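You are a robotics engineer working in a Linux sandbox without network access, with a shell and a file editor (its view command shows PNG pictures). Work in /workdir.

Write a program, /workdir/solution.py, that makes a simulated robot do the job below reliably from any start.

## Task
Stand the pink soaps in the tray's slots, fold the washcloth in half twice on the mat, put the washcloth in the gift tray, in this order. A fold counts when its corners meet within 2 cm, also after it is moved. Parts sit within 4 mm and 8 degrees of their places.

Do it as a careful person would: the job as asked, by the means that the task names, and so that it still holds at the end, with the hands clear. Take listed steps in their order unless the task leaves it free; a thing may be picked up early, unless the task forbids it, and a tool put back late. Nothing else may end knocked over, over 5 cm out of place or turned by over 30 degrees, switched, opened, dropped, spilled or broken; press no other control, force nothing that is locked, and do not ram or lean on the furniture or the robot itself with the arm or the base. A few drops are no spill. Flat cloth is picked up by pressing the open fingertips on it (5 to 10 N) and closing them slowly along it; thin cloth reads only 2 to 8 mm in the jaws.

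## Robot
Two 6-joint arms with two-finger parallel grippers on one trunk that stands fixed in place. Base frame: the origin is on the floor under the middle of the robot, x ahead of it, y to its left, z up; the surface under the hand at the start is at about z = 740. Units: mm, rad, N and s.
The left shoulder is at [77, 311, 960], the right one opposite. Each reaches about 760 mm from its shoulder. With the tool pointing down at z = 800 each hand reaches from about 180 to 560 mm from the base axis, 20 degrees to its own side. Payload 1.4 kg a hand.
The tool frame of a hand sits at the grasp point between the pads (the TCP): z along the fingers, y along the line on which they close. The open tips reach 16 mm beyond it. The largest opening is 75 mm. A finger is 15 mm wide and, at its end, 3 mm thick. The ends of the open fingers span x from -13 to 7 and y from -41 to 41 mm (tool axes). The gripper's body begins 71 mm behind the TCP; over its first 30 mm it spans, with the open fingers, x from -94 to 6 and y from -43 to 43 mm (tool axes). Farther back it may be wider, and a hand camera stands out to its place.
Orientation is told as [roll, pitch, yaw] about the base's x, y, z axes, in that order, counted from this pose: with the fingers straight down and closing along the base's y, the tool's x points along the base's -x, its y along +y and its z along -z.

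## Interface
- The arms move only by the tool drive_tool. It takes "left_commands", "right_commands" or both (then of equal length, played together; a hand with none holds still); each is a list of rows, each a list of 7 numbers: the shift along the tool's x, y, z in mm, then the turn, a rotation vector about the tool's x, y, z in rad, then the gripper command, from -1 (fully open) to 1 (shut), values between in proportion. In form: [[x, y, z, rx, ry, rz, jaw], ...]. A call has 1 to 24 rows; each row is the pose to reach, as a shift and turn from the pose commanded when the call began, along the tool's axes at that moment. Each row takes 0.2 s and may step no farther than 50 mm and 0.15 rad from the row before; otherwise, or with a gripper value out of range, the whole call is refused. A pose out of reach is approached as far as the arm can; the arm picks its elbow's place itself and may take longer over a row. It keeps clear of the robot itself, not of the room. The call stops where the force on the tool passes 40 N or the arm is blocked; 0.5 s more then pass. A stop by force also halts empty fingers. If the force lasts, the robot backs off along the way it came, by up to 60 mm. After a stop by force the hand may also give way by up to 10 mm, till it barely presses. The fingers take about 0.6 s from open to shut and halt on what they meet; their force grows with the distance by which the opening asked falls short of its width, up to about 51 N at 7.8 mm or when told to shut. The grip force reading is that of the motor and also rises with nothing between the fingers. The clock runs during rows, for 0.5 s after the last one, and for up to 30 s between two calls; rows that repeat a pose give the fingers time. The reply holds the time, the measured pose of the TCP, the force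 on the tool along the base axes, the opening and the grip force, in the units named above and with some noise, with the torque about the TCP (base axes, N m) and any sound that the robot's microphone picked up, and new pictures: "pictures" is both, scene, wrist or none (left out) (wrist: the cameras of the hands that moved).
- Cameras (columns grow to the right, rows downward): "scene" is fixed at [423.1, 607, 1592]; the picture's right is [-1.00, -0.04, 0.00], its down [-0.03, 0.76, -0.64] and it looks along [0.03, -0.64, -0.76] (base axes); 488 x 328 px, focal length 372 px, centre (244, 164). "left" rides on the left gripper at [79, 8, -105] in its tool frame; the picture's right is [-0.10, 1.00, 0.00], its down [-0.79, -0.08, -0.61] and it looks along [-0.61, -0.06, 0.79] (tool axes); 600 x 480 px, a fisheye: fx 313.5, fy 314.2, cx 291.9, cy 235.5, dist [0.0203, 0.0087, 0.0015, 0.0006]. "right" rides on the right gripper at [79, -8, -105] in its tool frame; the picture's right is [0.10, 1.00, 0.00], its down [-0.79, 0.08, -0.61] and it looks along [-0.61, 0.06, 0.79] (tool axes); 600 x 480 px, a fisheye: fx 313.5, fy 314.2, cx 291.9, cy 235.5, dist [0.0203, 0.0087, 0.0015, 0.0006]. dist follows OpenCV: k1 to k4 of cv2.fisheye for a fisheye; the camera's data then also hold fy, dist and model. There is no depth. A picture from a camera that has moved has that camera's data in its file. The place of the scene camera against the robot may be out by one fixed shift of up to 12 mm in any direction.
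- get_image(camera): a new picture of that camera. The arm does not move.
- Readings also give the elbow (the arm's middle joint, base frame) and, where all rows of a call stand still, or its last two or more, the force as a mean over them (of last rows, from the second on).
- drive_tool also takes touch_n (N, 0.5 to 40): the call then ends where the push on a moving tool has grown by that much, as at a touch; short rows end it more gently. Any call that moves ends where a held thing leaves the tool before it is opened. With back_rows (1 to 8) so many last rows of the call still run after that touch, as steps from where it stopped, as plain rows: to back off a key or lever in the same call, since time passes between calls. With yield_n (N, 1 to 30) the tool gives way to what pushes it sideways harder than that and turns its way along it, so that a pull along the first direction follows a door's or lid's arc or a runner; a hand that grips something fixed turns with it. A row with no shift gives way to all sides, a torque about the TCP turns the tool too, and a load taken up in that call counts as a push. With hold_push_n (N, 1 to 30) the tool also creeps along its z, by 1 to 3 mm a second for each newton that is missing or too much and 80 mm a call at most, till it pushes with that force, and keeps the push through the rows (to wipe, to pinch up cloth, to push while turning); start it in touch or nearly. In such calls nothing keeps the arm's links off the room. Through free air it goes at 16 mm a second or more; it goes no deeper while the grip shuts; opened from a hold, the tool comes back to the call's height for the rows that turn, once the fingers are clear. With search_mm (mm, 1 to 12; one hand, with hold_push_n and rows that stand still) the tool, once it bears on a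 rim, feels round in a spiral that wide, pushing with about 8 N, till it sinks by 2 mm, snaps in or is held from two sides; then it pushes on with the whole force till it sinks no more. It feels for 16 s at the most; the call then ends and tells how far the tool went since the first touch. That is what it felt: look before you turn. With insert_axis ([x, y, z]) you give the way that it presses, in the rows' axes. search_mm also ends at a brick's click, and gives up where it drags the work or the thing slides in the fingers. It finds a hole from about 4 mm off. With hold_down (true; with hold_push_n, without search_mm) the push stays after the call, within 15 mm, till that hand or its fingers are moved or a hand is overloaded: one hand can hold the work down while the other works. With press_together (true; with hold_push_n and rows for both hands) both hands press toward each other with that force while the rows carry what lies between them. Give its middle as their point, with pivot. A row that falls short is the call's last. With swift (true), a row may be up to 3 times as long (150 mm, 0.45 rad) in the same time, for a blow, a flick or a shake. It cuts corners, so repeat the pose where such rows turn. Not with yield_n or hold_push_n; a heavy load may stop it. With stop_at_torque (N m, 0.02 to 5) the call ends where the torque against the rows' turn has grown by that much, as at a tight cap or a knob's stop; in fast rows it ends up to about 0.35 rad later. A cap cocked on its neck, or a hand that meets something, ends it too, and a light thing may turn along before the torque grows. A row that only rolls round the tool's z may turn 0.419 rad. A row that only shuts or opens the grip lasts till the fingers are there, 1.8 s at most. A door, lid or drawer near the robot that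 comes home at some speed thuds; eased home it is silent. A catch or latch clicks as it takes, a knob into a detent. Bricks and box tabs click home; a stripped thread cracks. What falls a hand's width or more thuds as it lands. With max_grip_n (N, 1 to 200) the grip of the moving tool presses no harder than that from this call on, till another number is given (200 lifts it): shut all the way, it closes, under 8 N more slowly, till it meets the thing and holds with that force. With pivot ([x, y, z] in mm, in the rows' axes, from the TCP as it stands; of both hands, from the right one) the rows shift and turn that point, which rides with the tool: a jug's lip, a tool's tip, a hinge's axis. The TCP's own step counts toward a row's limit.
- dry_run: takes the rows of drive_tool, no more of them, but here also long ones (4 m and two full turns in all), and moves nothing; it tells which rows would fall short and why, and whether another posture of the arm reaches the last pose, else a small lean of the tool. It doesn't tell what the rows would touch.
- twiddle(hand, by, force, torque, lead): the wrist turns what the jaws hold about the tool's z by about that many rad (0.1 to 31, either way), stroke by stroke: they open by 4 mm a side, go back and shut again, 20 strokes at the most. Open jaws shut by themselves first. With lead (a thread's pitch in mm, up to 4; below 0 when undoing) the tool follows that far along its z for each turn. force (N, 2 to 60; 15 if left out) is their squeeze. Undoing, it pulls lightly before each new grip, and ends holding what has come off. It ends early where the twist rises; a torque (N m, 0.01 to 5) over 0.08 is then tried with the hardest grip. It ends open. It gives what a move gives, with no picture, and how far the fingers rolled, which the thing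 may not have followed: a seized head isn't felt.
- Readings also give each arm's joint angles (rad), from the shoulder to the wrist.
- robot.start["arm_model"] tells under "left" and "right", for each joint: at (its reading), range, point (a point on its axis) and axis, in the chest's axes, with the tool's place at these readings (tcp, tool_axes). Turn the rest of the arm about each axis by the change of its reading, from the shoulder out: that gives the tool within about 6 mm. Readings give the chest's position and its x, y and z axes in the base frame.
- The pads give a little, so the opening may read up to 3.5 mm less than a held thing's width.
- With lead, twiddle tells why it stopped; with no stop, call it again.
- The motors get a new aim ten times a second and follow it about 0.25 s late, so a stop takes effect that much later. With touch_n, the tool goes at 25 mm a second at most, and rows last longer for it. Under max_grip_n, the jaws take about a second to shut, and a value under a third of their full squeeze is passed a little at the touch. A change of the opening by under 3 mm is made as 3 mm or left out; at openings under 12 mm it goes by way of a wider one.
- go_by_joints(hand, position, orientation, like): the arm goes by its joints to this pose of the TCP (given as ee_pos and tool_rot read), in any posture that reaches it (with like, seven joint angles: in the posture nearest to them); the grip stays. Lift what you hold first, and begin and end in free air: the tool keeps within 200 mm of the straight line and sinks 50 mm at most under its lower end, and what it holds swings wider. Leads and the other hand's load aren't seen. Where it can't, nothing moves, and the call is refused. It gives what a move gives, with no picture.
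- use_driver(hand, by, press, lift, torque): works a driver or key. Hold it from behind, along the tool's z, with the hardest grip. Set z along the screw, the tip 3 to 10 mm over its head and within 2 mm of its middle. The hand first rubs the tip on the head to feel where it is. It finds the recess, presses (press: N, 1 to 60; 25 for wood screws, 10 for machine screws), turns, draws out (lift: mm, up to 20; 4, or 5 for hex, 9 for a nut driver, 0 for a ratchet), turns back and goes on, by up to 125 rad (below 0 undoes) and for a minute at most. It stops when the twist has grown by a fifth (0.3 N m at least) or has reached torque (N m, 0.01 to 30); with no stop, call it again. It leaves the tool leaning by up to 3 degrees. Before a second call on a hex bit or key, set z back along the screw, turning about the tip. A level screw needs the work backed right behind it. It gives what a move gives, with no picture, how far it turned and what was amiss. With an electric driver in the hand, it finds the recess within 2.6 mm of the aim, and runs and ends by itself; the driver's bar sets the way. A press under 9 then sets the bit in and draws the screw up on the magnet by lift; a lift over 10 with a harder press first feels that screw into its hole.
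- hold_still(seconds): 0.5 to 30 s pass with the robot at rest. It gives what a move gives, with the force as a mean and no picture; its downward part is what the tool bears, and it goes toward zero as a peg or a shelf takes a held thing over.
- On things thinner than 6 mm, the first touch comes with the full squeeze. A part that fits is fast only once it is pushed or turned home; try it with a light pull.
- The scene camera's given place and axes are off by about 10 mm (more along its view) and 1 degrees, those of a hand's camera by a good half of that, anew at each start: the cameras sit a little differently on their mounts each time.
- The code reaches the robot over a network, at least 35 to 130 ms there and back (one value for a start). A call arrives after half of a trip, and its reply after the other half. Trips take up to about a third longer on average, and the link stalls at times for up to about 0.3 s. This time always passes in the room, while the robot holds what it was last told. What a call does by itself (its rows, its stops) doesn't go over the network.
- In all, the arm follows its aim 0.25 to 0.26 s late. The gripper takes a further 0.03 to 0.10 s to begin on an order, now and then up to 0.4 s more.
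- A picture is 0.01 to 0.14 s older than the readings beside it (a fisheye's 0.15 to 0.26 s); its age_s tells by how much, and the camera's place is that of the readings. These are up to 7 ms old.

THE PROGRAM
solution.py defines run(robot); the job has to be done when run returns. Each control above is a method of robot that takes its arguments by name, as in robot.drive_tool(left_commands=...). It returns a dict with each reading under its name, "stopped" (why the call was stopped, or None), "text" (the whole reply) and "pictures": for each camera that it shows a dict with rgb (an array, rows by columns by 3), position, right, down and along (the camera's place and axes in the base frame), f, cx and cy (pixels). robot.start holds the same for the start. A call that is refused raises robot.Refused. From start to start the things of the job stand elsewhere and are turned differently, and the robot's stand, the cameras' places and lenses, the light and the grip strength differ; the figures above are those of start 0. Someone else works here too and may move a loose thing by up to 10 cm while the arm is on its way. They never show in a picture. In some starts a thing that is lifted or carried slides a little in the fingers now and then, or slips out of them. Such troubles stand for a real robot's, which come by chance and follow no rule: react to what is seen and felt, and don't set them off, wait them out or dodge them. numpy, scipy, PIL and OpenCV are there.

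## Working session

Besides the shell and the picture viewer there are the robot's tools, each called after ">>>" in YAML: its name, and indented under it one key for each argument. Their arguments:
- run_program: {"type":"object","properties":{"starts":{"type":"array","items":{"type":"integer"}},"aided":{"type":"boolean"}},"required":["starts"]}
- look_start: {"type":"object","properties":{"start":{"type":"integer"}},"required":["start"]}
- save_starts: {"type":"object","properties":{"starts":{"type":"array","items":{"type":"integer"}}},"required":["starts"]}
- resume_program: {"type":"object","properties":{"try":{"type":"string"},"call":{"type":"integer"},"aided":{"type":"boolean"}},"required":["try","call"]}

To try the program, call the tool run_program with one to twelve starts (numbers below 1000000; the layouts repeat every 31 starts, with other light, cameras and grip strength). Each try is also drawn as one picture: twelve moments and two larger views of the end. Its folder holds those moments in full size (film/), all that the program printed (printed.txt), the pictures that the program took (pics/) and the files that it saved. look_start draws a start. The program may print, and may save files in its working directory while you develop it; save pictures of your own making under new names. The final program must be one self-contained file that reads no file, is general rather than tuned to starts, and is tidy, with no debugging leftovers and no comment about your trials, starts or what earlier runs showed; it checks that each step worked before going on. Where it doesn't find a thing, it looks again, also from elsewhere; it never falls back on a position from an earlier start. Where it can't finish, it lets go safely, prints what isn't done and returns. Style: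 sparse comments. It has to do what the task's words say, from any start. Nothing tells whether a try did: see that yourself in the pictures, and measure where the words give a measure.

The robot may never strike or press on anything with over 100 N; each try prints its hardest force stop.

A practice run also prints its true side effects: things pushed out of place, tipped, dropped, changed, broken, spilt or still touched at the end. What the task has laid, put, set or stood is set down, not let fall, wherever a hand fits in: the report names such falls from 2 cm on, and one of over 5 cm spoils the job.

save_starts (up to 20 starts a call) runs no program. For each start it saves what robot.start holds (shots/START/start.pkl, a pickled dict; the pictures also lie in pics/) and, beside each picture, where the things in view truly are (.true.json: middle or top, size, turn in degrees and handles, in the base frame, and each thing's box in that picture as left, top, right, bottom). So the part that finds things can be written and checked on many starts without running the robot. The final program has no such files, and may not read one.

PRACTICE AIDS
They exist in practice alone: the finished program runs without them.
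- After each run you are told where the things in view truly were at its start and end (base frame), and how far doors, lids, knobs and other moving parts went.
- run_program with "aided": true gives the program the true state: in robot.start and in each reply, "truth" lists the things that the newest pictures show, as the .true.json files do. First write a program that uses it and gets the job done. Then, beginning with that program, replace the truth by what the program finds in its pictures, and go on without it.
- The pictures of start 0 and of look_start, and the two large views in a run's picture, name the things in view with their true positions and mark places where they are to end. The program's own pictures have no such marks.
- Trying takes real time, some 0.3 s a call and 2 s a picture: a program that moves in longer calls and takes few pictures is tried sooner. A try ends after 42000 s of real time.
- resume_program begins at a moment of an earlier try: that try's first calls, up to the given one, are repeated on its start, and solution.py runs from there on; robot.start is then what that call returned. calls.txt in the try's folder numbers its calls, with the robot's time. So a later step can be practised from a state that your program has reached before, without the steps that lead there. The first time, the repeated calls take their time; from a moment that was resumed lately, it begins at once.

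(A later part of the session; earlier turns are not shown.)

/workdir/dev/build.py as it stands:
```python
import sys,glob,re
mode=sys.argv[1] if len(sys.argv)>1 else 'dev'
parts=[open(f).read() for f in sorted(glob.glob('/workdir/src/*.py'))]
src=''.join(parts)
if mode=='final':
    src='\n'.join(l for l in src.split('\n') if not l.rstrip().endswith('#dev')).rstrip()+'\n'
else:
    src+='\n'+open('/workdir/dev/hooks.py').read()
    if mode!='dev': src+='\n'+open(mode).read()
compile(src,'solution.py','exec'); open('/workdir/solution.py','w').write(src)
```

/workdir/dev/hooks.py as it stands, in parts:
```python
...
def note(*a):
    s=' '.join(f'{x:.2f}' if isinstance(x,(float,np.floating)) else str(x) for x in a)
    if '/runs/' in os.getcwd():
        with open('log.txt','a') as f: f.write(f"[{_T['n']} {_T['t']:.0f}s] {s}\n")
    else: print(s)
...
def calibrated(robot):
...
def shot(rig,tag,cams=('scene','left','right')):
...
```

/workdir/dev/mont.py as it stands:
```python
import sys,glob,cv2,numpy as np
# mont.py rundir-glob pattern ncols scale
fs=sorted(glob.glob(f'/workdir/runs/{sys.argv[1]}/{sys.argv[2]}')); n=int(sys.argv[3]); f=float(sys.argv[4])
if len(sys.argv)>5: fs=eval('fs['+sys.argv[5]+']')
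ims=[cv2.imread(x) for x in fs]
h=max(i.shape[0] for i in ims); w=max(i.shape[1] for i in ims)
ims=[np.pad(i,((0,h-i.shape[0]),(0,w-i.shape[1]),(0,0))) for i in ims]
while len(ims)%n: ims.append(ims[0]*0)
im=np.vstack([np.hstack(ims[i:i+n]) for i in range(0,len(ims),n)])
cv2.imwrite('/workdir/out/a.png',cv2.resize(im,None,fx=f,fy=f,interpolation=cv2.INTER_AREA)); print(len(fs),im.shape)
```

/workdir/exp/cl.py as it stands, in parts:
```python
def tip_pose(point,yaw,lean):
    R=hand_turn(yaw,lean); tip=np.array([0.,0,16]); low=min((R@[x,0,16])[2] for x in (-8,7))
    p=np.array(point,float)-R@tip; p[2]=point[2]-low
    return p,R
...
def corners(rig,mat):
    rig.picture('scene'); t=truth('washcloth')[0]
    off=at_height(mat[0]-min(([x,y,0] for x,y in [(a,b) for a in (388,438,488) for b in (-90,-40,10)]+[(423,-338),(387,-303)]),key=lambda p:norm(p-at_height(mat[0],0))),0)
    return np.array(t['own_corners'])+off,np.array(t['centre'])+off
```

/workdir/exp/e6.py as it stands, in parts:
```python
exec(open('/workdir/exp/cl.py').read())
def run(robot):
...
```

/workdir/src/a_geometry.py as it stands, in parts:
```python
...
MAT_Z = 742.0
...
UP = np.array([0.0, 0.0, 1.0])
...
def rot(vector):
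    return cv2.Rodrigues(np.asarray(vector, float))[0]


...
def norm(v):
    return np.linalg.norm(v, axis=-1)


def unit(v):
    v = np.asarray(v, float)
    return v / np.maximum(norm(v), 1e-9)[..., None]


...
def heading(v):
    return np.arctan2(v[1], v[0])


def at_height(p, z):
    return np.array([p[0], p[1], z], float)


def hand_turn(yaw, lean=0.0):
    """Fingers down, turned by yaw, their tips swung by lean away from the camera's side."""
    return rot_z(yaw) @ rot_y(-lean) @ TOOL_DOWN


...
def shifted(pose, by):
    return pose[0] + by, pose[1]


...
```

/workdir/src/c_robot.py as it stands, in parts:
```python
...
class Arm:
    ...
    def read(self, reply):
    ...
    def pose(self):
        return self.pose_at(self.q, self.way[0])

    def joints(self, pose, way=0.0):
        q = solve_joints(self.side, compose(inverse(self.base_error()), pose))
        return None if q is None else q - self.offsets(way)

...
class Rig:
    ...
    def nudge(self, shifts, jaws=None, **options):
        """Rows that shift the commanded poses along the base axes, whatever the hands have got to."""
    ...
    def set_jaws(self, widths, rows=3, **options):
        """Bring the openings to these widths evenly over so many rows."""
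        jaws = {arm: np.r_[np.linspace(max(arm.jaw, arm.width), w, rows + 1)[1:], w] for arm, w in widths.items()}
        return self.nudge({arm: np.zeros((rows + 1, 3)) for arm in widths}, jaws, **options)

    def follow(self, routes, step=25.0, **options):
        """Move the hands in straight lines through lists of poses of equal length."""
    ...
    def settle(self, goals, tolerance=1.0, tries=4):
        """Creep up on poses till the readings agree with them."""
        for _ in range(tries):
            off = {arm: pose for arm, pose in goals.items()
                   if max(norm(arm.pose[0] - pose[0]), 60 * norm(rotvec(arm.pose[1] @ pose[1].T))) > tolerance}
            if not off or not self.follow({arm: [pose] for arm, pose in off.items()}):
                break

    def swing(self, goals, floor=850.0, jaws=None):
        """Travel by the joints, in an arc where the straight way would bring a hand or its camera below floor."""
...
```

>>> resume_program:
  try: "013_start0"
  call: 143
  aided: true

```text
start 0: the program ran to its end; ended at 133 s after 20 calls; force stops 0; side effects: none; picture: runs/014_start0/film.png
truly, at the start (base frame, mm): gift tray middle [533.0, -296.0, 756.0], turned -12.0 degrees; guest soap middle [344.0, 283.0, 767.0], turned -115.0 degrees; guest soap middle [536.0, 206.0, 767.0], turned -7.0 degrees; guest soap middle [369.0, 190.0, 767.0], turned -35.0 degrees; guest soap middle [522.0, 152.0, 767.0], turned 161.0 degrees; washcloth middle [441.0, -27.0, 760.0], its own corners [[454.0, -25.0, 745.0], [529.0, -109.0, 745.0], [321.0, -20.0, 745.0], [446.0, 112.0, 746.0]], 40% lying open; mat top [488.0, -40.0, 742.0], turned -90.0 degrees; gift tray top [500.0, -289.0, 746.0], turned -12.0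 degrees; brown mailer right front ear middle [369.0, 433.0, 741.0], turned to -0.0 degrees (shut 90.0, open 0.0); brown mailer front wall middle [368.0, 540.0, 741.0], turned to 0.0 degrees (shut 90.0, open 0.0); brown mailer right outer wall middle [447.0, 424.0, 741.0], turned to -0.0 degrees (shut 90.0, open 0.0); brown mailer right wall top middle [447.0, 393.0, 741.0], turned to -0.0 degrees (shut 90.0, open 0.0); brown mailer middle [447.0, 540.0, 741.0], turned -90.0 degrees; brown mailer right inner wall middle [447.0, 363.0, 741.0], turned to -0.0 degrees (shut 90.0, open 0.0); brown mailer left front ear middle [369.0, 647.0, 741.0], turned to -0.0 degrees (shut 90.0, open 0.0); banded soap bar middle [448.0, 270.0, 755.0], turned -4.0 degrees
truly, at the end (base frame, mm): gift tray middle [533.0, -296.0, 756.0], turned -12.0 degrees; guest soap middle [344.0, 283.0, 767.0], turned -115.0 degrees; guest soap middle [536.0, 206.0, 767.0], turned -7.0 degrees; guest soap middle [369.0, 190.0, 767.0], turned -35.0 degrees; guest soap middle [522.0, 152.0, 767.0], turned 161.0 degrees; washcloth middle [413.0, 27.0, 758.0], its own corners [[492.0, 28.0, 747.0], [481.0, -47.0, 755.0], [474.0, -43.0, 750.0], [476.0, -35.0, 745.0]], 25% lying open; mat top [488.0, -40.0, 742.0], turned -90.0 degrees; gift tray top [500.0, -289.0, 746.0], turned -12.0 degrees; banded soap bar middle [448.0, 270.0, 755.0], turned -4.0 degrees; brown mailer right inner wall middle [447.0, 363.0, 741.0], turned to -0.0 degrees (shut 90.0, open 0.0); brown mailer right wall top middle [447.0, 393.0, 741.0], turned to -0.0 degrees (shut 90.0, open 0.0); brown mailer right outer wall middle [447.0, 424.0, 741.0], turned to -0.0 degrees (shut 90.0, open 0.0); brown mailer right front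 ear middle [369.0, 433.0, 741.0], turned to -0.0 degrees (shut 90.0, open 0.0); brown mailer right back ear middle [525.0, 433.0, 741.0], turned to 0.0 degrees (shut 90.0, open 0.0); brown mailer right lid wing middle [604.0, 443.0, 741.0], turned to 0.0 degrees (shut 90.0, open 0.0)
truly, parts that move: brown mailer right front ear turns from 90 (shut) to 0 (open) degrees: -0 at the start, -0 to -0 on the way, -0 at the end; brown mailer front wall turns from 90 (shut) to 0 (open) degrees: 0 at the start, 0 to 0 on the way, 0 at the end; brown mailer right outer wall turns from 90 (shut) to 0 (open) degrees: -0 at the start, -0 to -0 on the way, -0 at the end; brown mailer right wall top turns from 90 (shut) to 0 (open) degrees: -0 at the start, -0 to -0 on the way, -0 at the end; brown mailer right inner wall turns from 90 (shut) to 0 (open) degrees: -0 at the start, -0 to -0 on the way, -0 at the end; brown mailer left front ear turns from 90 (shut) to 0 (open) degrees: -0 at the start, -0 to -0 on the way, -0 at the end; brown mailer right back ear turns from 90 (shut) to 0 (open) degrees: 0 at the start, 0 to 0 on the way, 0 at the end; brown mailer right lid wing turns from 90 (shut) to 0 (open) degrees: 0 at the start, 0 to 0 on the way, 0 at the end
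```

```bash
cd /workdir; cat runs/014*/log.txt | cut -c1-330; python3 dev/mont.py '014*' 'd*.jpg' 2 0.6
```

```text
[7 125s] (-30, 160) ('l', [395, -53, 926], 6.7, [-6, 9, -4]) ('r', [252, -232, 902], 44.5, [1, 0, 0]) [[502, -27, 827], [500, -87, 824], [488, -75, 797], [487, -46, 794]] 0.12 949.00
[11 127s] (20, 90) ('l', [401, -5, 846], 6.7, [5, -4, 0]) ('r', [251, -232, 902], 44.5, [0, -1, 0]) [[492, 28, 745], [490, -52, 748], [481, -41, 749], [481, -33, 745]] 0.17 860.00
[15 129s] (100, 20) ('l', [410, 69, 782], 6.7, [-1, 1, 2]) ('r', [251, -232, 902], 44.5, [0, 0, 0]) [[492, 28, 747], [476, -51, 754], [474, -43, 750], [476, -35, 745]] 0.24 794.00
[20 132s] up ('l', [411, 72, 868], 44.7, [5, -3, -2]) ('r', [251, -232, 902], 44.5, [0, -1, 0]) [[492, 28, 747], [481, -47, 755], [474, -43, 750], [476, -35, 745]] 0.25 788.00
4 (960, 2954, 3)
```

View /workdir/out/a.png

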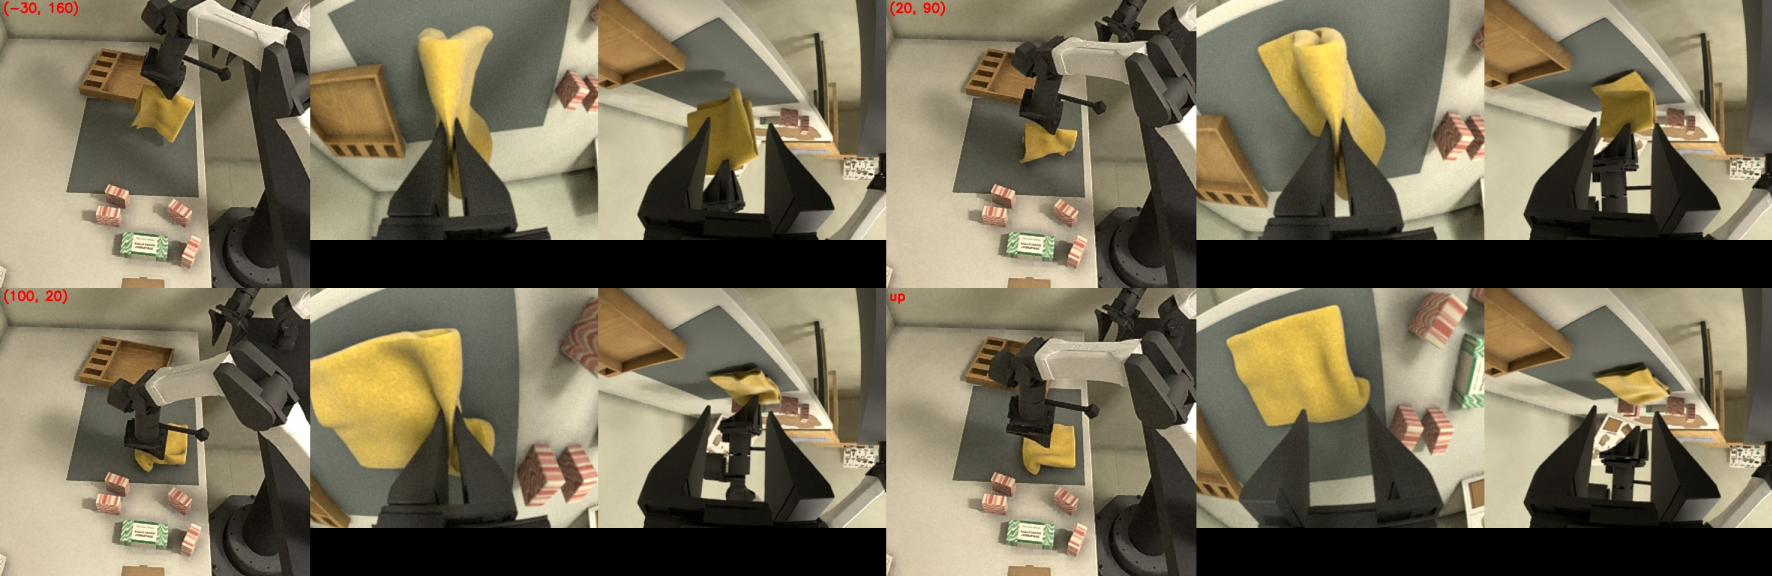

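```bash
cd /workdir && cat > exp/e7.py <<'E'
exec(open('/workdir/exp/cl.py').read())
def run(robot):
    rig,mat=calibrated(robot); L,R=rig.arms; a=L
    def spans():
        C,_=corners(rig,mat); return np.array([norm(C[0]-C[1]),norm(C[3]-C[2])])
    C,_=corners(rig,mat); s=unit(at_height(C[0]+C[3]-C[1]-C[2],0)); d=np.cross(UP,s); yaw=heading(-d)
    first=True
    for force,rows,lean,inset in ((8,6,0.15,20),(15,6,0.15,20),(4,6,0.15,20),(8,1,0.15,20),(8,6,0.6,20),(8,6,0.15,2)):
        C,_=corners(rig,mat); P=at_height((C[2]+C[3])/2+inset*d,MAT_Z); p=tip_pose(P,yaw,lean)
        if first: rig.swing({a:a.joints(shifted(p,[0,0,70]))},850,{a:75}); first=False
        rig.follow({a:[shifted(p,[0,0,25]),shifted(p,[0,0,4])]})
        rig.nudge({a:[[0,0,-force/0.45*k/3] for k in (1,2,3)]}); s0=spans(); z0=a.pose[0][2]-p[0][2]; f0=a.force[2]
        r=rig.nudge({a:np.zeros((rows+1,3))},{a:(list(np.linspace(75,14,rows)[1:]))+[0,0]})
        if r['stopped']: r=rig.nudge({a:np.zeros((3,3))},{a:[min(a.width,14),0,0]})
        note('test',force,rows,lean,inset,'spans',s0,'gathered',s0-spans(),'z',z0,a.pose[0][2]-p[0][2],'f',f0,a.force[2],'w',a.width,r['left_gripper_force'])
        shot(rig,'closed',('left',))
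        rig.nudge({a:np.zeros((2,3))},{a:[40,75]})
        rig.nudge({a:[[0,0,force/0.45]]}); rig.follow({a:[shifted(p,[0,0,35])]})
E
python3 dev/build.py exp/e7.py
```

```text
(no output)
```

>>> resume_program:
  try: "012_start0"
  call: 120
  aided: true

```text
start 0: the program crashed; ended at 157 s after 44 calls; force stops 0; side effects: washcloth is still touched; picture: runs/015_start0/film.png
truly, at the start (base frame, mm): gift tray middle [533.0, -296.0, 756.0], turned -12.0 degrees; guest soap middle [344.0, 283.0, 767.0], turned -115.0 degrees; guest soap middle [536.0, 206.0, 767.0], turned -7.0 degrees; guest soap middle [369.0, 190.0, 767.0], turned -35.0 degrees; guest soap middle [522.0, 152.0, 767.0], turned 161.0 degrees; washcloth middle [441.0, -27.0, 760.0], its own corners [[454.0, -25.0, 745.0], [529.0, -109.0, 745.0], [321.0, -20.0, 745.0], [446.0, 112.0, 746.0]], 40% lying open; mat top [488.0, -40.0, 742.0], turned -90.0 degrees; gift tray top [500.0, -289.0, 746.0], turned -12.0 degrees; brown mailer right front ear middle [369.0, 433.0, 741.0], turned to -0.0 degrees (shut 90.0, open 0.0); brown mailer front wall middle [368.0, 540.0, 741.0], turned to 0.0 degrees (shut 90.0, open 0.0); brown mailer right outer wall middle [447.0, 424.0, 741.0], turned to -0.0 degrees (shut 90.0, open 0.0); brown mailer right wall top middle [447.0, 393.0, 741.0], turned to -0.0 degrees (shut 90.0, open 0.0); brown mailer middle [447.0, 540.0, 741.0], turned -90.0 degrees; brown mailer right inner wall middle [447.0, 363.0, 741.0], turned to -0.0 degrees (shut 90.0, open 0.0); brown mailer left front ear middle [369.0, 647.0, 741.0], turned to -0.0 degrees (shut 90.0, open 0.0); banded soap bar middle [448.0, 270.0, 755.0], turned -4.0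 degrees
truly, at the end (base frame, mm): gift tray middle [533.0, -296.0, 756.0], turned -12.0 degrees; guest soap middle [344.0, 283.0, 767.0], turned -115.0 degrees; guest soap middle [536.0, 206.0, 767.0], turned -7.0 degrees; guest soap middle [369.0, 190.0, 767.0], turned -35.0 degrees; guest soap middle [522.0, 152.0, 767.0], turned 161.0 degrees; washcloth middle [427.0, -31.0, 756.0], its own corners [[530.0, -6.0, 745.0], [512.0, -94.0, 745.0], [488.0, -113.0, 745.0], [508.0, 33.0, 750.0]], 39% lying open; mat top [488.0, -40.0, 742.0], turned -90.0 degrees; gift tray top [500.0, -289.0, 746.0], turned -12.0 degrees; banded soap bar middle [448.0, 270.0, 755.0], turned -4.0 degrees; brown mailer right inner wall middle [447.0, 363.0, 741.0], turned to -0.0 degrees (shut 90.0, open 0.0)
truly, parts that move: brown mailer right front ear turns from 90 (shut) to 0 (open) degrees: -0 at the start, -0 to -0 on the way, -0 at the end; brown mailer front wall turns from 90 (shut) to 0 (open) degrees: 0 at the start, 0 to 0 on the way, 0 at the end; brown mailer right outer wall turns from 90 (shut) to 0 (open) degrees: -0 at the start, -0 to -0 on the way, -0 at the end; brown mailer right wall top turns from 90 (shut) to 0 (open) degrees: -0 at the start, -0 to -0 on the way, -0 at the end; brown mailer right inner wall turns from 90 (shut) to 0 (open) degrees: -0 at the start, -0 to -0 on the way, -0 at the end; brown mailer left front ear turns from 90 (shut) to 0 (open) degrees: -0 at the start, -0 to -0 on the way, -0 at the end; brown mailer right back ear turns from 90 (shut) to 0 (open) degrees: 0 at the start, 0 to 0 on the way, 0 at the end
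Traceback (most recent call last):
  File "solution.py", line 990, in run
    rig.nudge({a:[[0,0,force/0.45]]}); rig.follow({a:[shifted(p,[0,0,35])]})
                                       ~~~~~~~~~~^^^^^^^^^^^^^^^^^^^^^^^^^^^
  File "solution.py", line 716, in follow
    raise Trouble("a place is out of the %s arm's reach" % arm.name)
<run_path>.Trouble: a place is out of the left arm's reach
```

```bash
cd /workdir; grep -v closed runs/015*/log.txt | cut -c1-330; python3 dev/mont.py '015*' 'd*.jpg' 3 0.8
```

```text
[11 115s] test 8 6 0.15 20 spans [274.45 275.65] gathered [66.59 33.11] z 3.79 4.22 f 6.40 7.84 w 8.80 51.00
[21 125s] test 15 6 0.15 20 spans [197.09 231.07] gathered [61.72 50.  ] z 2.49 2.75 f 11.10 10.05 w 8.80 47.10
[31 135s] test 4 6 0.15 20 spans [161.33 193.16] gathered [64.55 43.18] z 4.67 4.25 f 4.10 4.77 w 8.40 49.40
[41 149s] test 8 1 0.15 20 spans [142.71 177.27] gathered [51.38 29.86] z 4.42 4.41 f 6.40 5.82 w 8.40 51.00
4 (960, 1440, 3)
```

View /workdir/out/a.png

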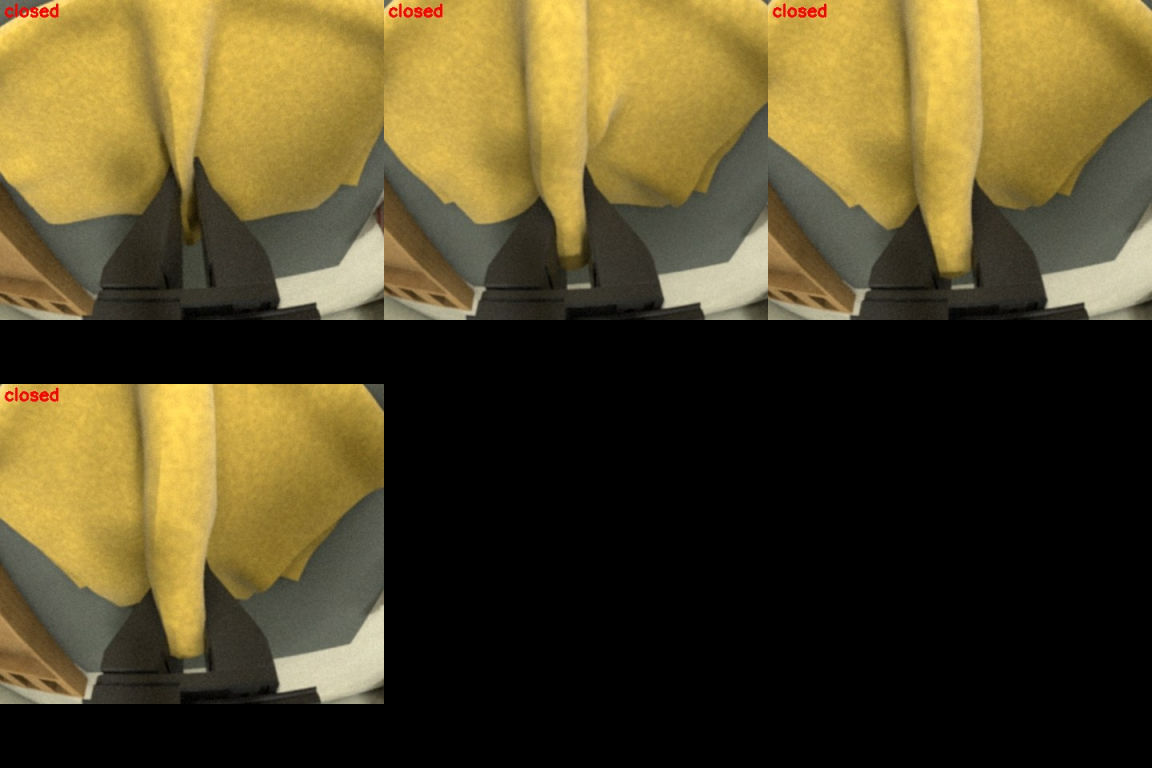

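```bash
cd /workdir; cat >> exp/cl.py <<'E'
def sweep(rig,a,anchor,out,opening,yaw,lean,force=7,rows=3,roll=0.0,tag=None):
    p=tip_pose(anchor+out*opening/2,yaw,lean)
    rig.swing({a:a.joints(shifted(p,[0,0,70]))},850,{a:opening})
    rig.follow({a:[shifted(p,[0,0,20])]}); rig.settle({a:shifted(p,[0,0,20])},2,1)
    rig.follow({a:[shifted(p,[0,0,3])]})
    rig.nudge({a:[[0,0,-force/0.45*k/2] for k in (1,2)]})
    if tag: shot(rig,tag+'_pressed')
    w=np.r_[np.linspace(opening,14,rows+1)[1:],0,0]; sh=-out*((opening-np.maximum(w,8))/2)[:,None]
    r=rig.nudge({a:sh},{a:list(w)})
    if r['stopped']: r=rig.nudge({a:np.zeros((2,3))},{a:[0,0]})
    note('grip',a.width,r[a.name+'_gripper_force'])
    if tag: shot(rig,tag+'_closed')
    rig.nudge({a:[[0,0,force/0.45]]})
E
cat > exp/e8.py <<'E'
exec(open('/workdir/exp/cl.py').read())
def run(robot):
    rig,mat=calibrated(robot); L,R=rig.arms; a=L
    C,_=corners(rig,mat); s=unit(at_height(C[0]+C[3]-C[1]-C[2],0)); d=np.cross(UP,s); yaw=heading(-d)
    rig.swing({R:R.joints((np.array([250,-260,880.]),hand_turn(0.9,0.8)))})
    E=at_height((C[0]+C[3])/2+58*d,MAT_Z); length=norm((C[0]+C[3]-C[1]-C[2])/2)
    sweep(rig,a,E-30*s,s,45,yaw,0.25,tag='end')
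    def go(pts,step=20):
        rig.follow({a:[tip_pose(E-u*s+[0,0,z],yaw,0.25+0.25*u/250) for u,z in pts]},step); shot(rig,f'{pts[-1]}')
    go([(40,40),(80,80)]); go([(130,95),(180,75)]); go([(215,48),(length-34,24)])
    rig.set_jaws({a:40},1); shot(rig,'open')
    rig.follow({a:[shifted(a.pose,[0,0,90])]}); shot(rig,'up')
E
python3 dev/build.py exp/e8.py
```

```text
(no output)
```

>>> resume_program:
  try: "012_start0"
  call: 120
  aided: true

```text
start 0: the program ran to its end; ended at 129 s after 38 calls; force stops 0; side effects: none; picture: runs/016_start0/film.png
truly, at the start (base frame, mm): gift tray middle [533.0, -296.0, 756.0], turned -12.0 degrees; guest soap middle [344.0, 283.0, 767.0], turned -115.0 degrees; guest soap middle [536.0, 206.0, 767.0], turned -7.0 degrees; guest soap middle [369.0, 190.0, 767.0], turned -35.0 degrees; guest soap middle [522.0, 152.0, 767.0], turned 161.0 degrees; washcloth middle [441.0, -27.0, 760.0], its own corners [[454.0, -25.0, 745.0], [529.0, -109.0, 745.0], [321.0, -20.0, 745.0], [446.0, 112.0, 746.0]], 40% lying open; mat top [488.0, -40.0, 742.0], turned -90.0 degrees; gift tray top [500.0, -289.0, 746.0], turned -12.0 degrees; brown mailer right front ear middle [369.0, 433.0, 741.0], turned to -0.0 degrees (shut 90.0, open 0.0); brown mailer front wall middle [368.0, 540.0, 741.0], turned to 0.0 degrees (shut 90.0, open 0.0); brown mailer right outer wall middle [447.0, 424.0, 741.0], turned to -0.0 degrees (shut 90.0, open 0.0); brown mailer right wall top middle [447.0, 393.0, 741.0], turned to -0.0 degrees (shut 90.0, open 0.0); brown mailer middle [447.0, 540.0, 741.0], turned -90.0 degrees; brown mailer right inner wall middle [447.0, 363.0, 741.0], turned to -0.0 degrees (shut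 90.0, open 0.0); brown mailer left front ear middle [369.0, 647.0, 741.0], turned to -0.0 degrees (shut 90.0, open 0.0); banded soap bar middle [448.0, 270.0, 755.0], turned -4.0 degrees
truly, at the end (base frame, mm): gift tray middle [533.0, -296.0, 756.0], turned -12.0 degrees; guest soap middle [344.0, 283.0, 767.0], turned -115.0 degrees; guest soap middle [536.0, 206.0, 767.0], turned -7.0 degrees; guest soap middle [369.0, 190.0, 767.0], turned -35.0 degrees; guest soap middle [522.0, 152.0, 767.0], turned 161.0 degrees; washcloth middle [409.0, -74.0, 753.0], its own corners [[448.0, -168.0, 763.0], [459.0, -169.0, 752.0], [445.0, -166.0, 748.0], [507.0, 6.0, 745.0]], 34% lying open; mat top [488.0, -40.0, 742.0], turned -90.0 degrees; gift tray top [500.0, -289.0, 746.0], turned -12.0 degrees; banded soap bar middle [448.0, 270.0, 755.0], turned -4.0 degrees
truly, parts that move: brown mailer right front ear turns from 90 (shut) to 0 (open) degrees: -0 at the start, -0 to -0 on the way, -0 at the end; brown mailer front wall turns from 90 (shut) to 0 (open) degrees: 0 at the start, 0 to 0 on the way, 0 at the end; brown mailer right outer wall turns from 90 (shut) to 0 (open) degrees: -0 at the start, -0 to -0 on the way, -0 at the end; brown mailer right wall top turns from 90 (shut) to 0 (open) degrees: -0 at the start, -0 to -0 on the way, -0 at the end; brown mailer right inner wall turns from 90 (shut) to 0 (open) degrees: -0 at the start, -0 to -0 on the way, -0 at the end; brown mailer left front ear turns from 90 (shut) to 0 (open) degrees: -0 at the start, -0 to -0 on the way, -0 at the end; brown mailer right back ear turns from 90 (shut) to 0 (open) degrees: 0 at the start, 0 to 0 on the way, 0 at the end; brown mailer right lid wing turns from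 90 (shut) to 0 (open) degrees: 0 at the start, 0 to 0 on the way, 0 at the end
```

```bash
cd /workdir; cat runs/016*/log.txt | cut -c1-330; python3 dev/mont.py '016*' 'd*.jpg' 2 0.6
```

```text
[13 115s] end_pressed ('l', [418, 102, 762], 44.9, [-2, 2, 9]) ('r', [252, -262, 882], 44.5, [2, -1, 1]) [[487, 104, 749], [459, -169, 752], [445, -166, 748], [475, 108, 746]] 0.50 769.00
[14 117s] grip 4.00 51.30
[17 117s] end_closed ('l', [416, 84, 762], 4.0, [-3, 4, 9]) ('r', [252, -262, 882], 44.5, [1, -1, 1]) [[477, 105, 746], [459, -169, 752], [445, -166, 748], [466, 106, 745]] 0.50 769.00
[22 120s] (80, 80) ('l', [405, 32, 838], 4.0, [-2, 2, -3]) ('r', [252, -262, 882], 44.5, [1, -2, 0]) [[460, 61, 825], [459, -169, 752], [445, -166, 748], [470, 106, 751]] 0.46 838.00
[26 122s] (180, 75) ('l', [396, -69, 838], 4.0, [-3, 6, 0]) ('r', [252, -262, 882], 44.5, [2, -1, 0]) [[451, -38, 835], [459, -169, 752], [445, -166, 748], [501, 37, 749]] 0.37 841.00
[30 124s] (np.float64(241.04954099216383), 24) ('l', [389, -128, 782], 4.0, [-4, 10, 1]) ('r', [252, -262, 882], 44.5, [1, -1, 1]) [[445, -99, 786], [459, -169, 752], [445, -166, 748], [504, 7, 745]] 0.33 788.00
[34 126s] open ('l', [389, -128, 783], 39.9, [0, 0, 0]) ('r', [252, -262, 882], 44.5, [1, -1, 0]) [[449, -165, 769], [459, -169, 752], [445, -166, 748], [506, 6, 745]] 0.34 782.00
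[38 128s] up ('l', [388, -126, 868], 39.9, [5, -8, 1]) ('r', [252, -262, 882], 44.5, [1, -1, 1]) [[448, -168, 763], [459, -169, 752], [445, -166, 748], [507, 6, 745]] 0.34 774.00
7 (1920, 2954, 3)
```

View /workdir/out/a.png

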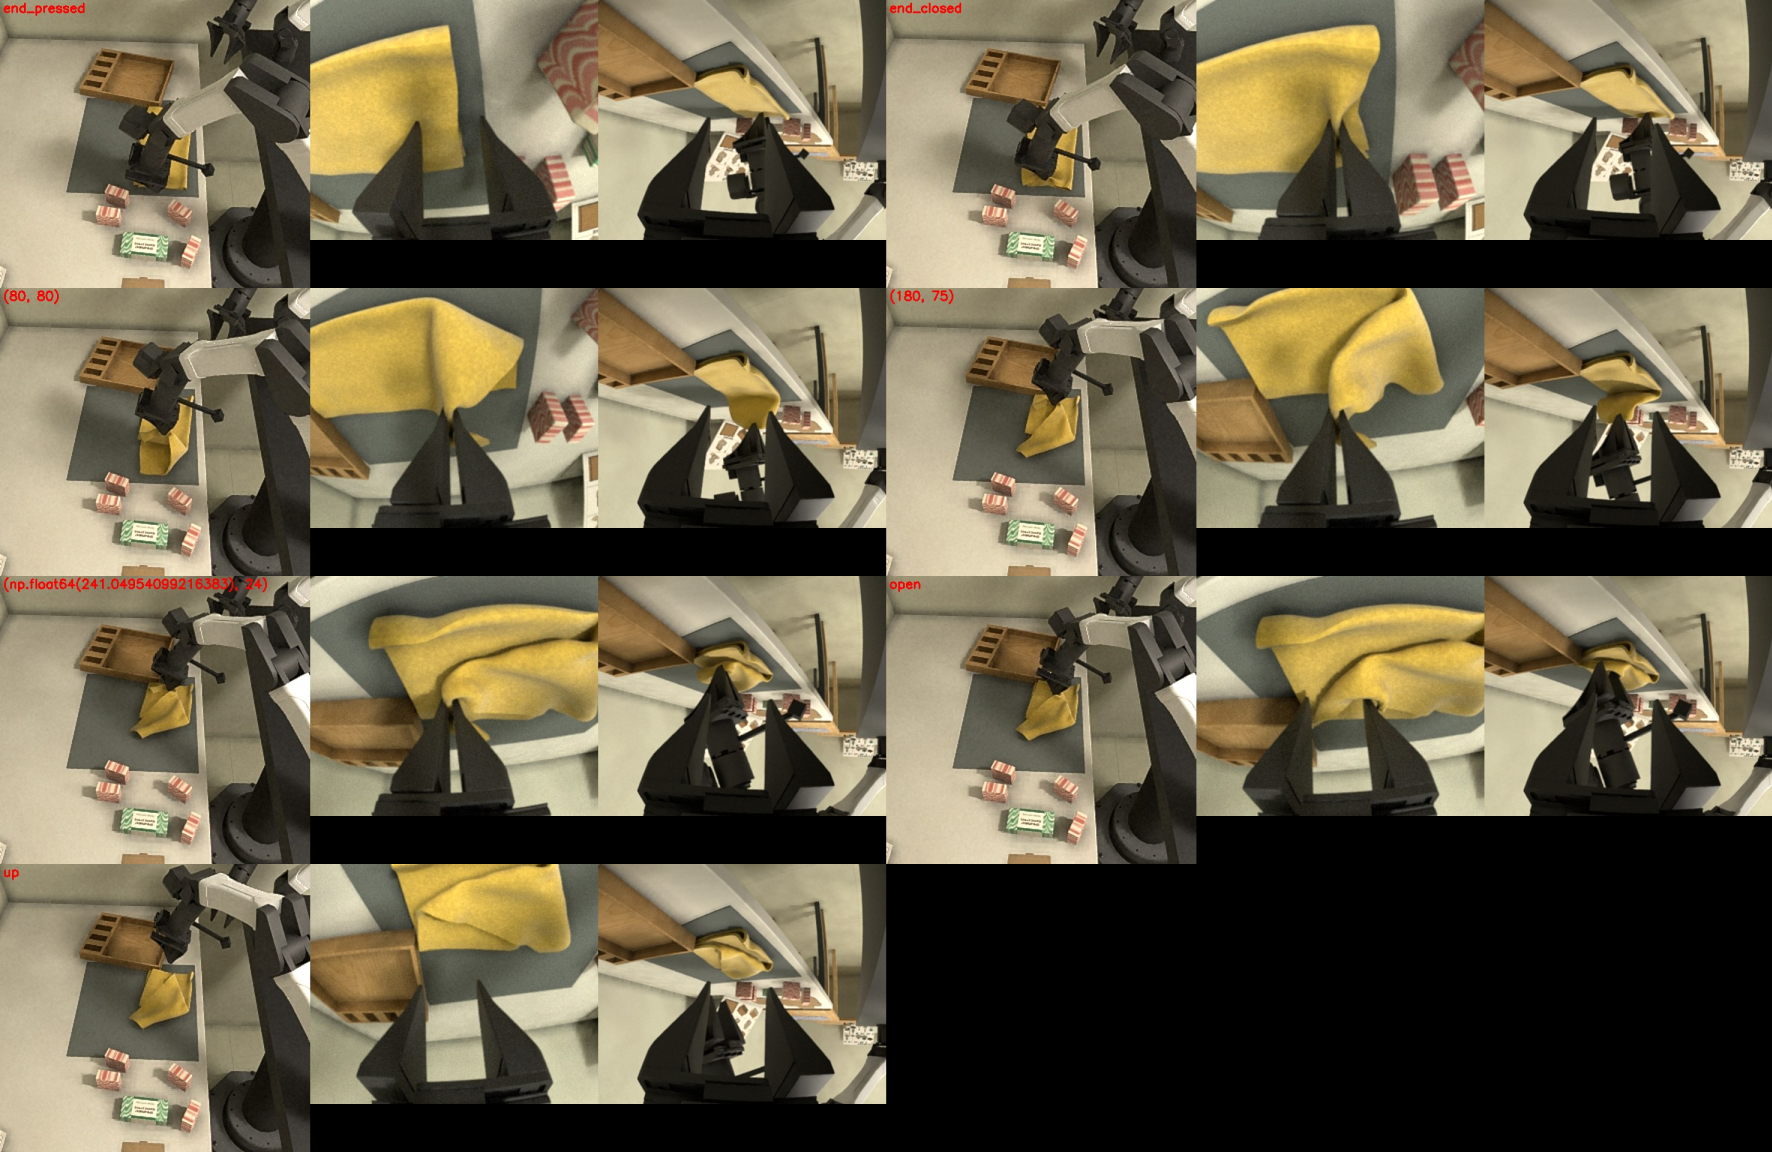

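```bash
cd /workdir && cat >> exp/cl.py <<'E'
def rolled(point,yaw,lean,out,roll):
    R=rot(np.cross(UP,out)*roll)@hand_turn(yaw,lean); low=min((R@[x,0,16])[2] for x in (-8,7))
    p=np.array(point,float)-R@[0,0,16]; p[2]=point[2]-low
    return p,R
def sweep(rig,a,anchor,out,opening,yaw,lean,force=7,rows=3,roll=0.0,tag=None):
    p=rolled(anchor+out*opening/2+UP*opening/2*np.sin(roll),yaw,lean,out,roll)
    rig.swing({a:a.joints(shifted(p,[0,0,70]))},850,{a:opening})
    rig.follow({a:[shifted(p,[0,0,20])]}); rig.settle({a:shifted(p,[0,0,20])},2,1)
    rig.follow({a:[shifted(p,[0,0,2])]})
    rig.nudge({a:[[0,0,-force/0.45*k/2] for k in (1,2)]})
    if tag: shot(rig,tag+'_pressed')
    w=np.r_[np.linspace(opening,14,rows+1)[1:],0,0]; sh=-(out+UP*np.sin(roll))*((opening-np.maximum(w,8))/2)[:,None]
    r=rig.nudge({a:sh},{a:list(w)})
    if r['stopped']: r=rig.nudge({a:np.zeros((2,3))},{a:[0,0]})
    note('grip',a.width,r[a.name+'_gripper_force'])
    if tag: shot(rig,tag+'_closed')
    rig.nudge({a:[[0,0,force/0.45]]})
E
cat > exp/e8.py <<'E'
exec(open('/workdir/exp/cl.py').read())
def run(robot):
    rig,mat=calibrated(robot); L,R=rig.arms; a=L
    C,_=corners(rig,mat); s=unit(at_height(C[0]+C[3]-C[1]-C[2],0)); d=np.cross(UP,s); yaw=heading(-d)
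    rig.swing({R:R.joints((np.array([250,-260,880.]),hand_turn(0.9,0.8)))})
    E=at_height((C[0]+C[3])/2+62*d,MAT_Z); length=norm((C[0]+C[3]-C[1]-C[2])/2); g=48
    sweep(rig,a,E-g*s,s,62,yaw,0.3,roll=0.14,force=9,tag='end')
    def go(pts,step=20):
        rig.follow({a:[rolled(E-u*s+[0,0,z],yaw,0.3+0.1*u/250,s,0.14) for u,z in pts]},step); shot(rig,f'{np.int32(pts[-1])}')
    go([(55,40),(85,75)]); go([(135,92)]); go([(185,75)]); go([(208,50),(length-g-4,26)])
    rig.set_jaws({a:40},1); shot(rig,'open')
    rig.follow({a:[shifted(a.pose,[0,0,90]-20*s)]}); shot(rig,'up')
E
python3 dev/build.py exp/e8.py
```

```text
(no output)
```

>>> resume_program:
  try: "012_start0"
  call: 120
  aided: true

```text
start 0: the program ran to its end; ended at 128 s after 42 calls; force stops 0; side effects: none; picture: runs/017_start0/film.png
truly, at the start (base frame, mm): gift tray middle [533.0, -296.0, 756.0], turned -12.0 degrees; guest soap middle [344.0, 283.0, 767.0], turned -115.0 degrees; guest soap middle [536.0, 206.0, 767.0], turned -7.0 degrees; guest soap middle [369.0, 190.0, 767.0], turned -35.0 degrees; guest soap middle [522.0, 152.0, 767.0], turned 161.0 degrees; washcloth middle [441.0, -27.0, 760.0], its own corners [[454.0, -25.0, 745.0], [529.0, -109.0, 745.0], [321.0, -20.0, 745.0], [446.0, 112.0, 746.0]], 40% lying open; mat top [488.0, -40.0, 742.0], turned -90.0 degrees; gift tray top [500.0, -289.0, 746.0], turned -12.0 degrees; brown mailer right front ear middle [369.0, 433.0, 741.0], turned to -0.0 degrees (shut 90.0, open 0.0); brown mailer front wall middle [368.0, 540.0, 741.0], turned to 0.0 degrees (shut 90.0, open 0.0); brown mailer right outer wall middle [447.0, 424.0, 741.0], turned to -0.0 degrees (shut 90.0, open 0.0); brown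 mailer right wall top middle [447.0, 393.0, 741.0], turned to -0.0 degrees (shut 90.0, open 0.0); brown mailer middle [447.0, 540.0, 741.0], turned -90.0 degrees; brown mailer right inner wall middle [447.0, 363.0, 741.0], turned to -0.0 degrees (shut 90.0, open 0.0); brown mailer left front ear middle [369.0, 647.0, 741.0], turned to -0.0 degrees (shut 90.0, open 0.0); banded soap bar middle [448.0, 270.0, 755.0], turned -4.0 degrees
truly, at the end (base frame, mm): gift tray middle [533.0, -296.0, 756.0], turned -12.0 degrees; guest soap middle [344.0, 283.0, 767.0], turned -115.0 degrees; guest soap middle [536.0, 206.0, 767.0], turned -7.0 degrees; guest soap middle [369.0, 190.0, 767.0], turned -35.0 degrees; guest soap middle [522.0, 152.0, 767.0], turned 161.0 degrees; washcloth middle [398.0, -91.0, 755.0], its own corners [[450.0, -170.0, 777.0], [462.0, -161.0, 751.0], [445.0, -167.0, 747.0], [445.0, -150.0, 769.0]], 26% lying open; mat top [488.0, -40.0, 742.0], turned -90.0 degrees; gift tray top [500.0, -289.0, 746.0], turned -12.0 degrees; banded soap bar middle [448.0, 270.0, 755.0], turned -4.0 degrees
truly, parts that move: brown mailer right front ear turns from 90 (shut) to 0 (open) degrees: -0 at the start, -0 to -0 on the way, -0 at the end; brown mailer front wall turns from 90 (shut) to 0 (open) degrees: 0 at the start, 0 to 0 on the way, 0 at the end; brown mailer right outer wall turns from 90 (shut) to 0 (open) degrees: -0 at the start, -0 to -0 on the way, -0 at the end; brown mailer right wall top turns from 90 (shut) to 0 (open) degrees: -0 at the start, -0 to -0 on the way, -0 at the end; brown mailer right inner wall turns from 90 (shut) to 0 (open) degrees: -0 at the start, -0 to -0 on the way, -0 at the end; brown mailer left front ear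 turns from 90 (shut) to 0 (open) degrees: -0 at the start, -0 to -0 on the way, -0 at the end; brown mailer right back ear turns from 90 (shut) to 0 (open) degrees: 0 at the start, 0 to 0 on the way, 0 at the end; brown mailer right lid wing turns from 90 (shut) to 0 (open) degrees: 0 at the start, 0 to 0 on the way, 0 at the end
```

```bash
cd /workdir; cat runs/017*/log.txt | cut -c1-330; python3 dev/mont.py '017*' 'd*.jpg' 2 0.6
```

```text
[13 115s] end_pressed ('l', [411, 96, 762], 61.9, [-4, 2, 12]) ('r', [252, -262, 882], 44.5, [1, 0, 1]) [[487, 104, 749], [459, -169, 752], [445, -166, 748], [475, 108, 745]] 0.50 769.00
[14 117s] grip 6.70 37.00
[17 117s] end_closed ('l', [411, 82, 760], 6.7, [-4, 7, 14]) ('r', [252, -262, 882], 44.5, [1, -2, 1]) [[472, 110, 747], [462, -161, 751], [445, -167, 747], [462, 104, 745]] 0.47 771.00
[22 120s] [85 75] ('l', [399, 24, 834], 6.5, [0, 2, -4]) ('r', [252, -262, 882], 44.5, [2, -2, 1]) [[463, 47, 821], [462, -161, 751], [445, -167, 747], [451, 42, 818]] 0.36 839.00
[26 121s] [135  92] ('l', [396, -20, 854], 6.5, [0, 2, 0]) ('r', [252, -262, 882], 44.5, [1, -1, 0]) [[463, 1, 843], [462, -161, 751], [445, -167, 747], [450, -4, 839]] 0.30 860.00
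[30 123s] [185  75] ('l', [391, -71, 836], 6.5, [-3, 4, -1]) ('r', [252, -262, 882], 44.5, [1, -2, 1]) [[457, -50, 827], [462, -161, 751], [445, -167, 747], [445, -54, 823]] 0.27 843.00
[34 125s] [223  26] ('l', [387, -106, 786], 6.5, [-2, 5, 1]) ('r', [252, -262, 882], 44.5, [0, 0, 0]) [[456, -89, 778], [462, -161, 751], [445, -167, 747], [444, -92, 773]] 0.26 803.00
[38 126s] open ('l', [387, -109, 787], 39.7, [-1, 2, 1]) ('r', [252, -262, 882], 44.5, [1, -1, 1]) [[452, -146, 801], [462, -161, 751], [445, -167, 747], [446, -137, 787]] 0.26 801.00
[42 128s] up ('l', [383, -128, 874], 39.7, [-4, 7, -1]) ('r', [252, -262, 882], 44.5, [2, -2, 0]) [[450, -170, 777], [462, -161, 751], [445, -167, 747], [445, -150, 769]] 0.26 780.00
8 (1920, 2954, 3)
```

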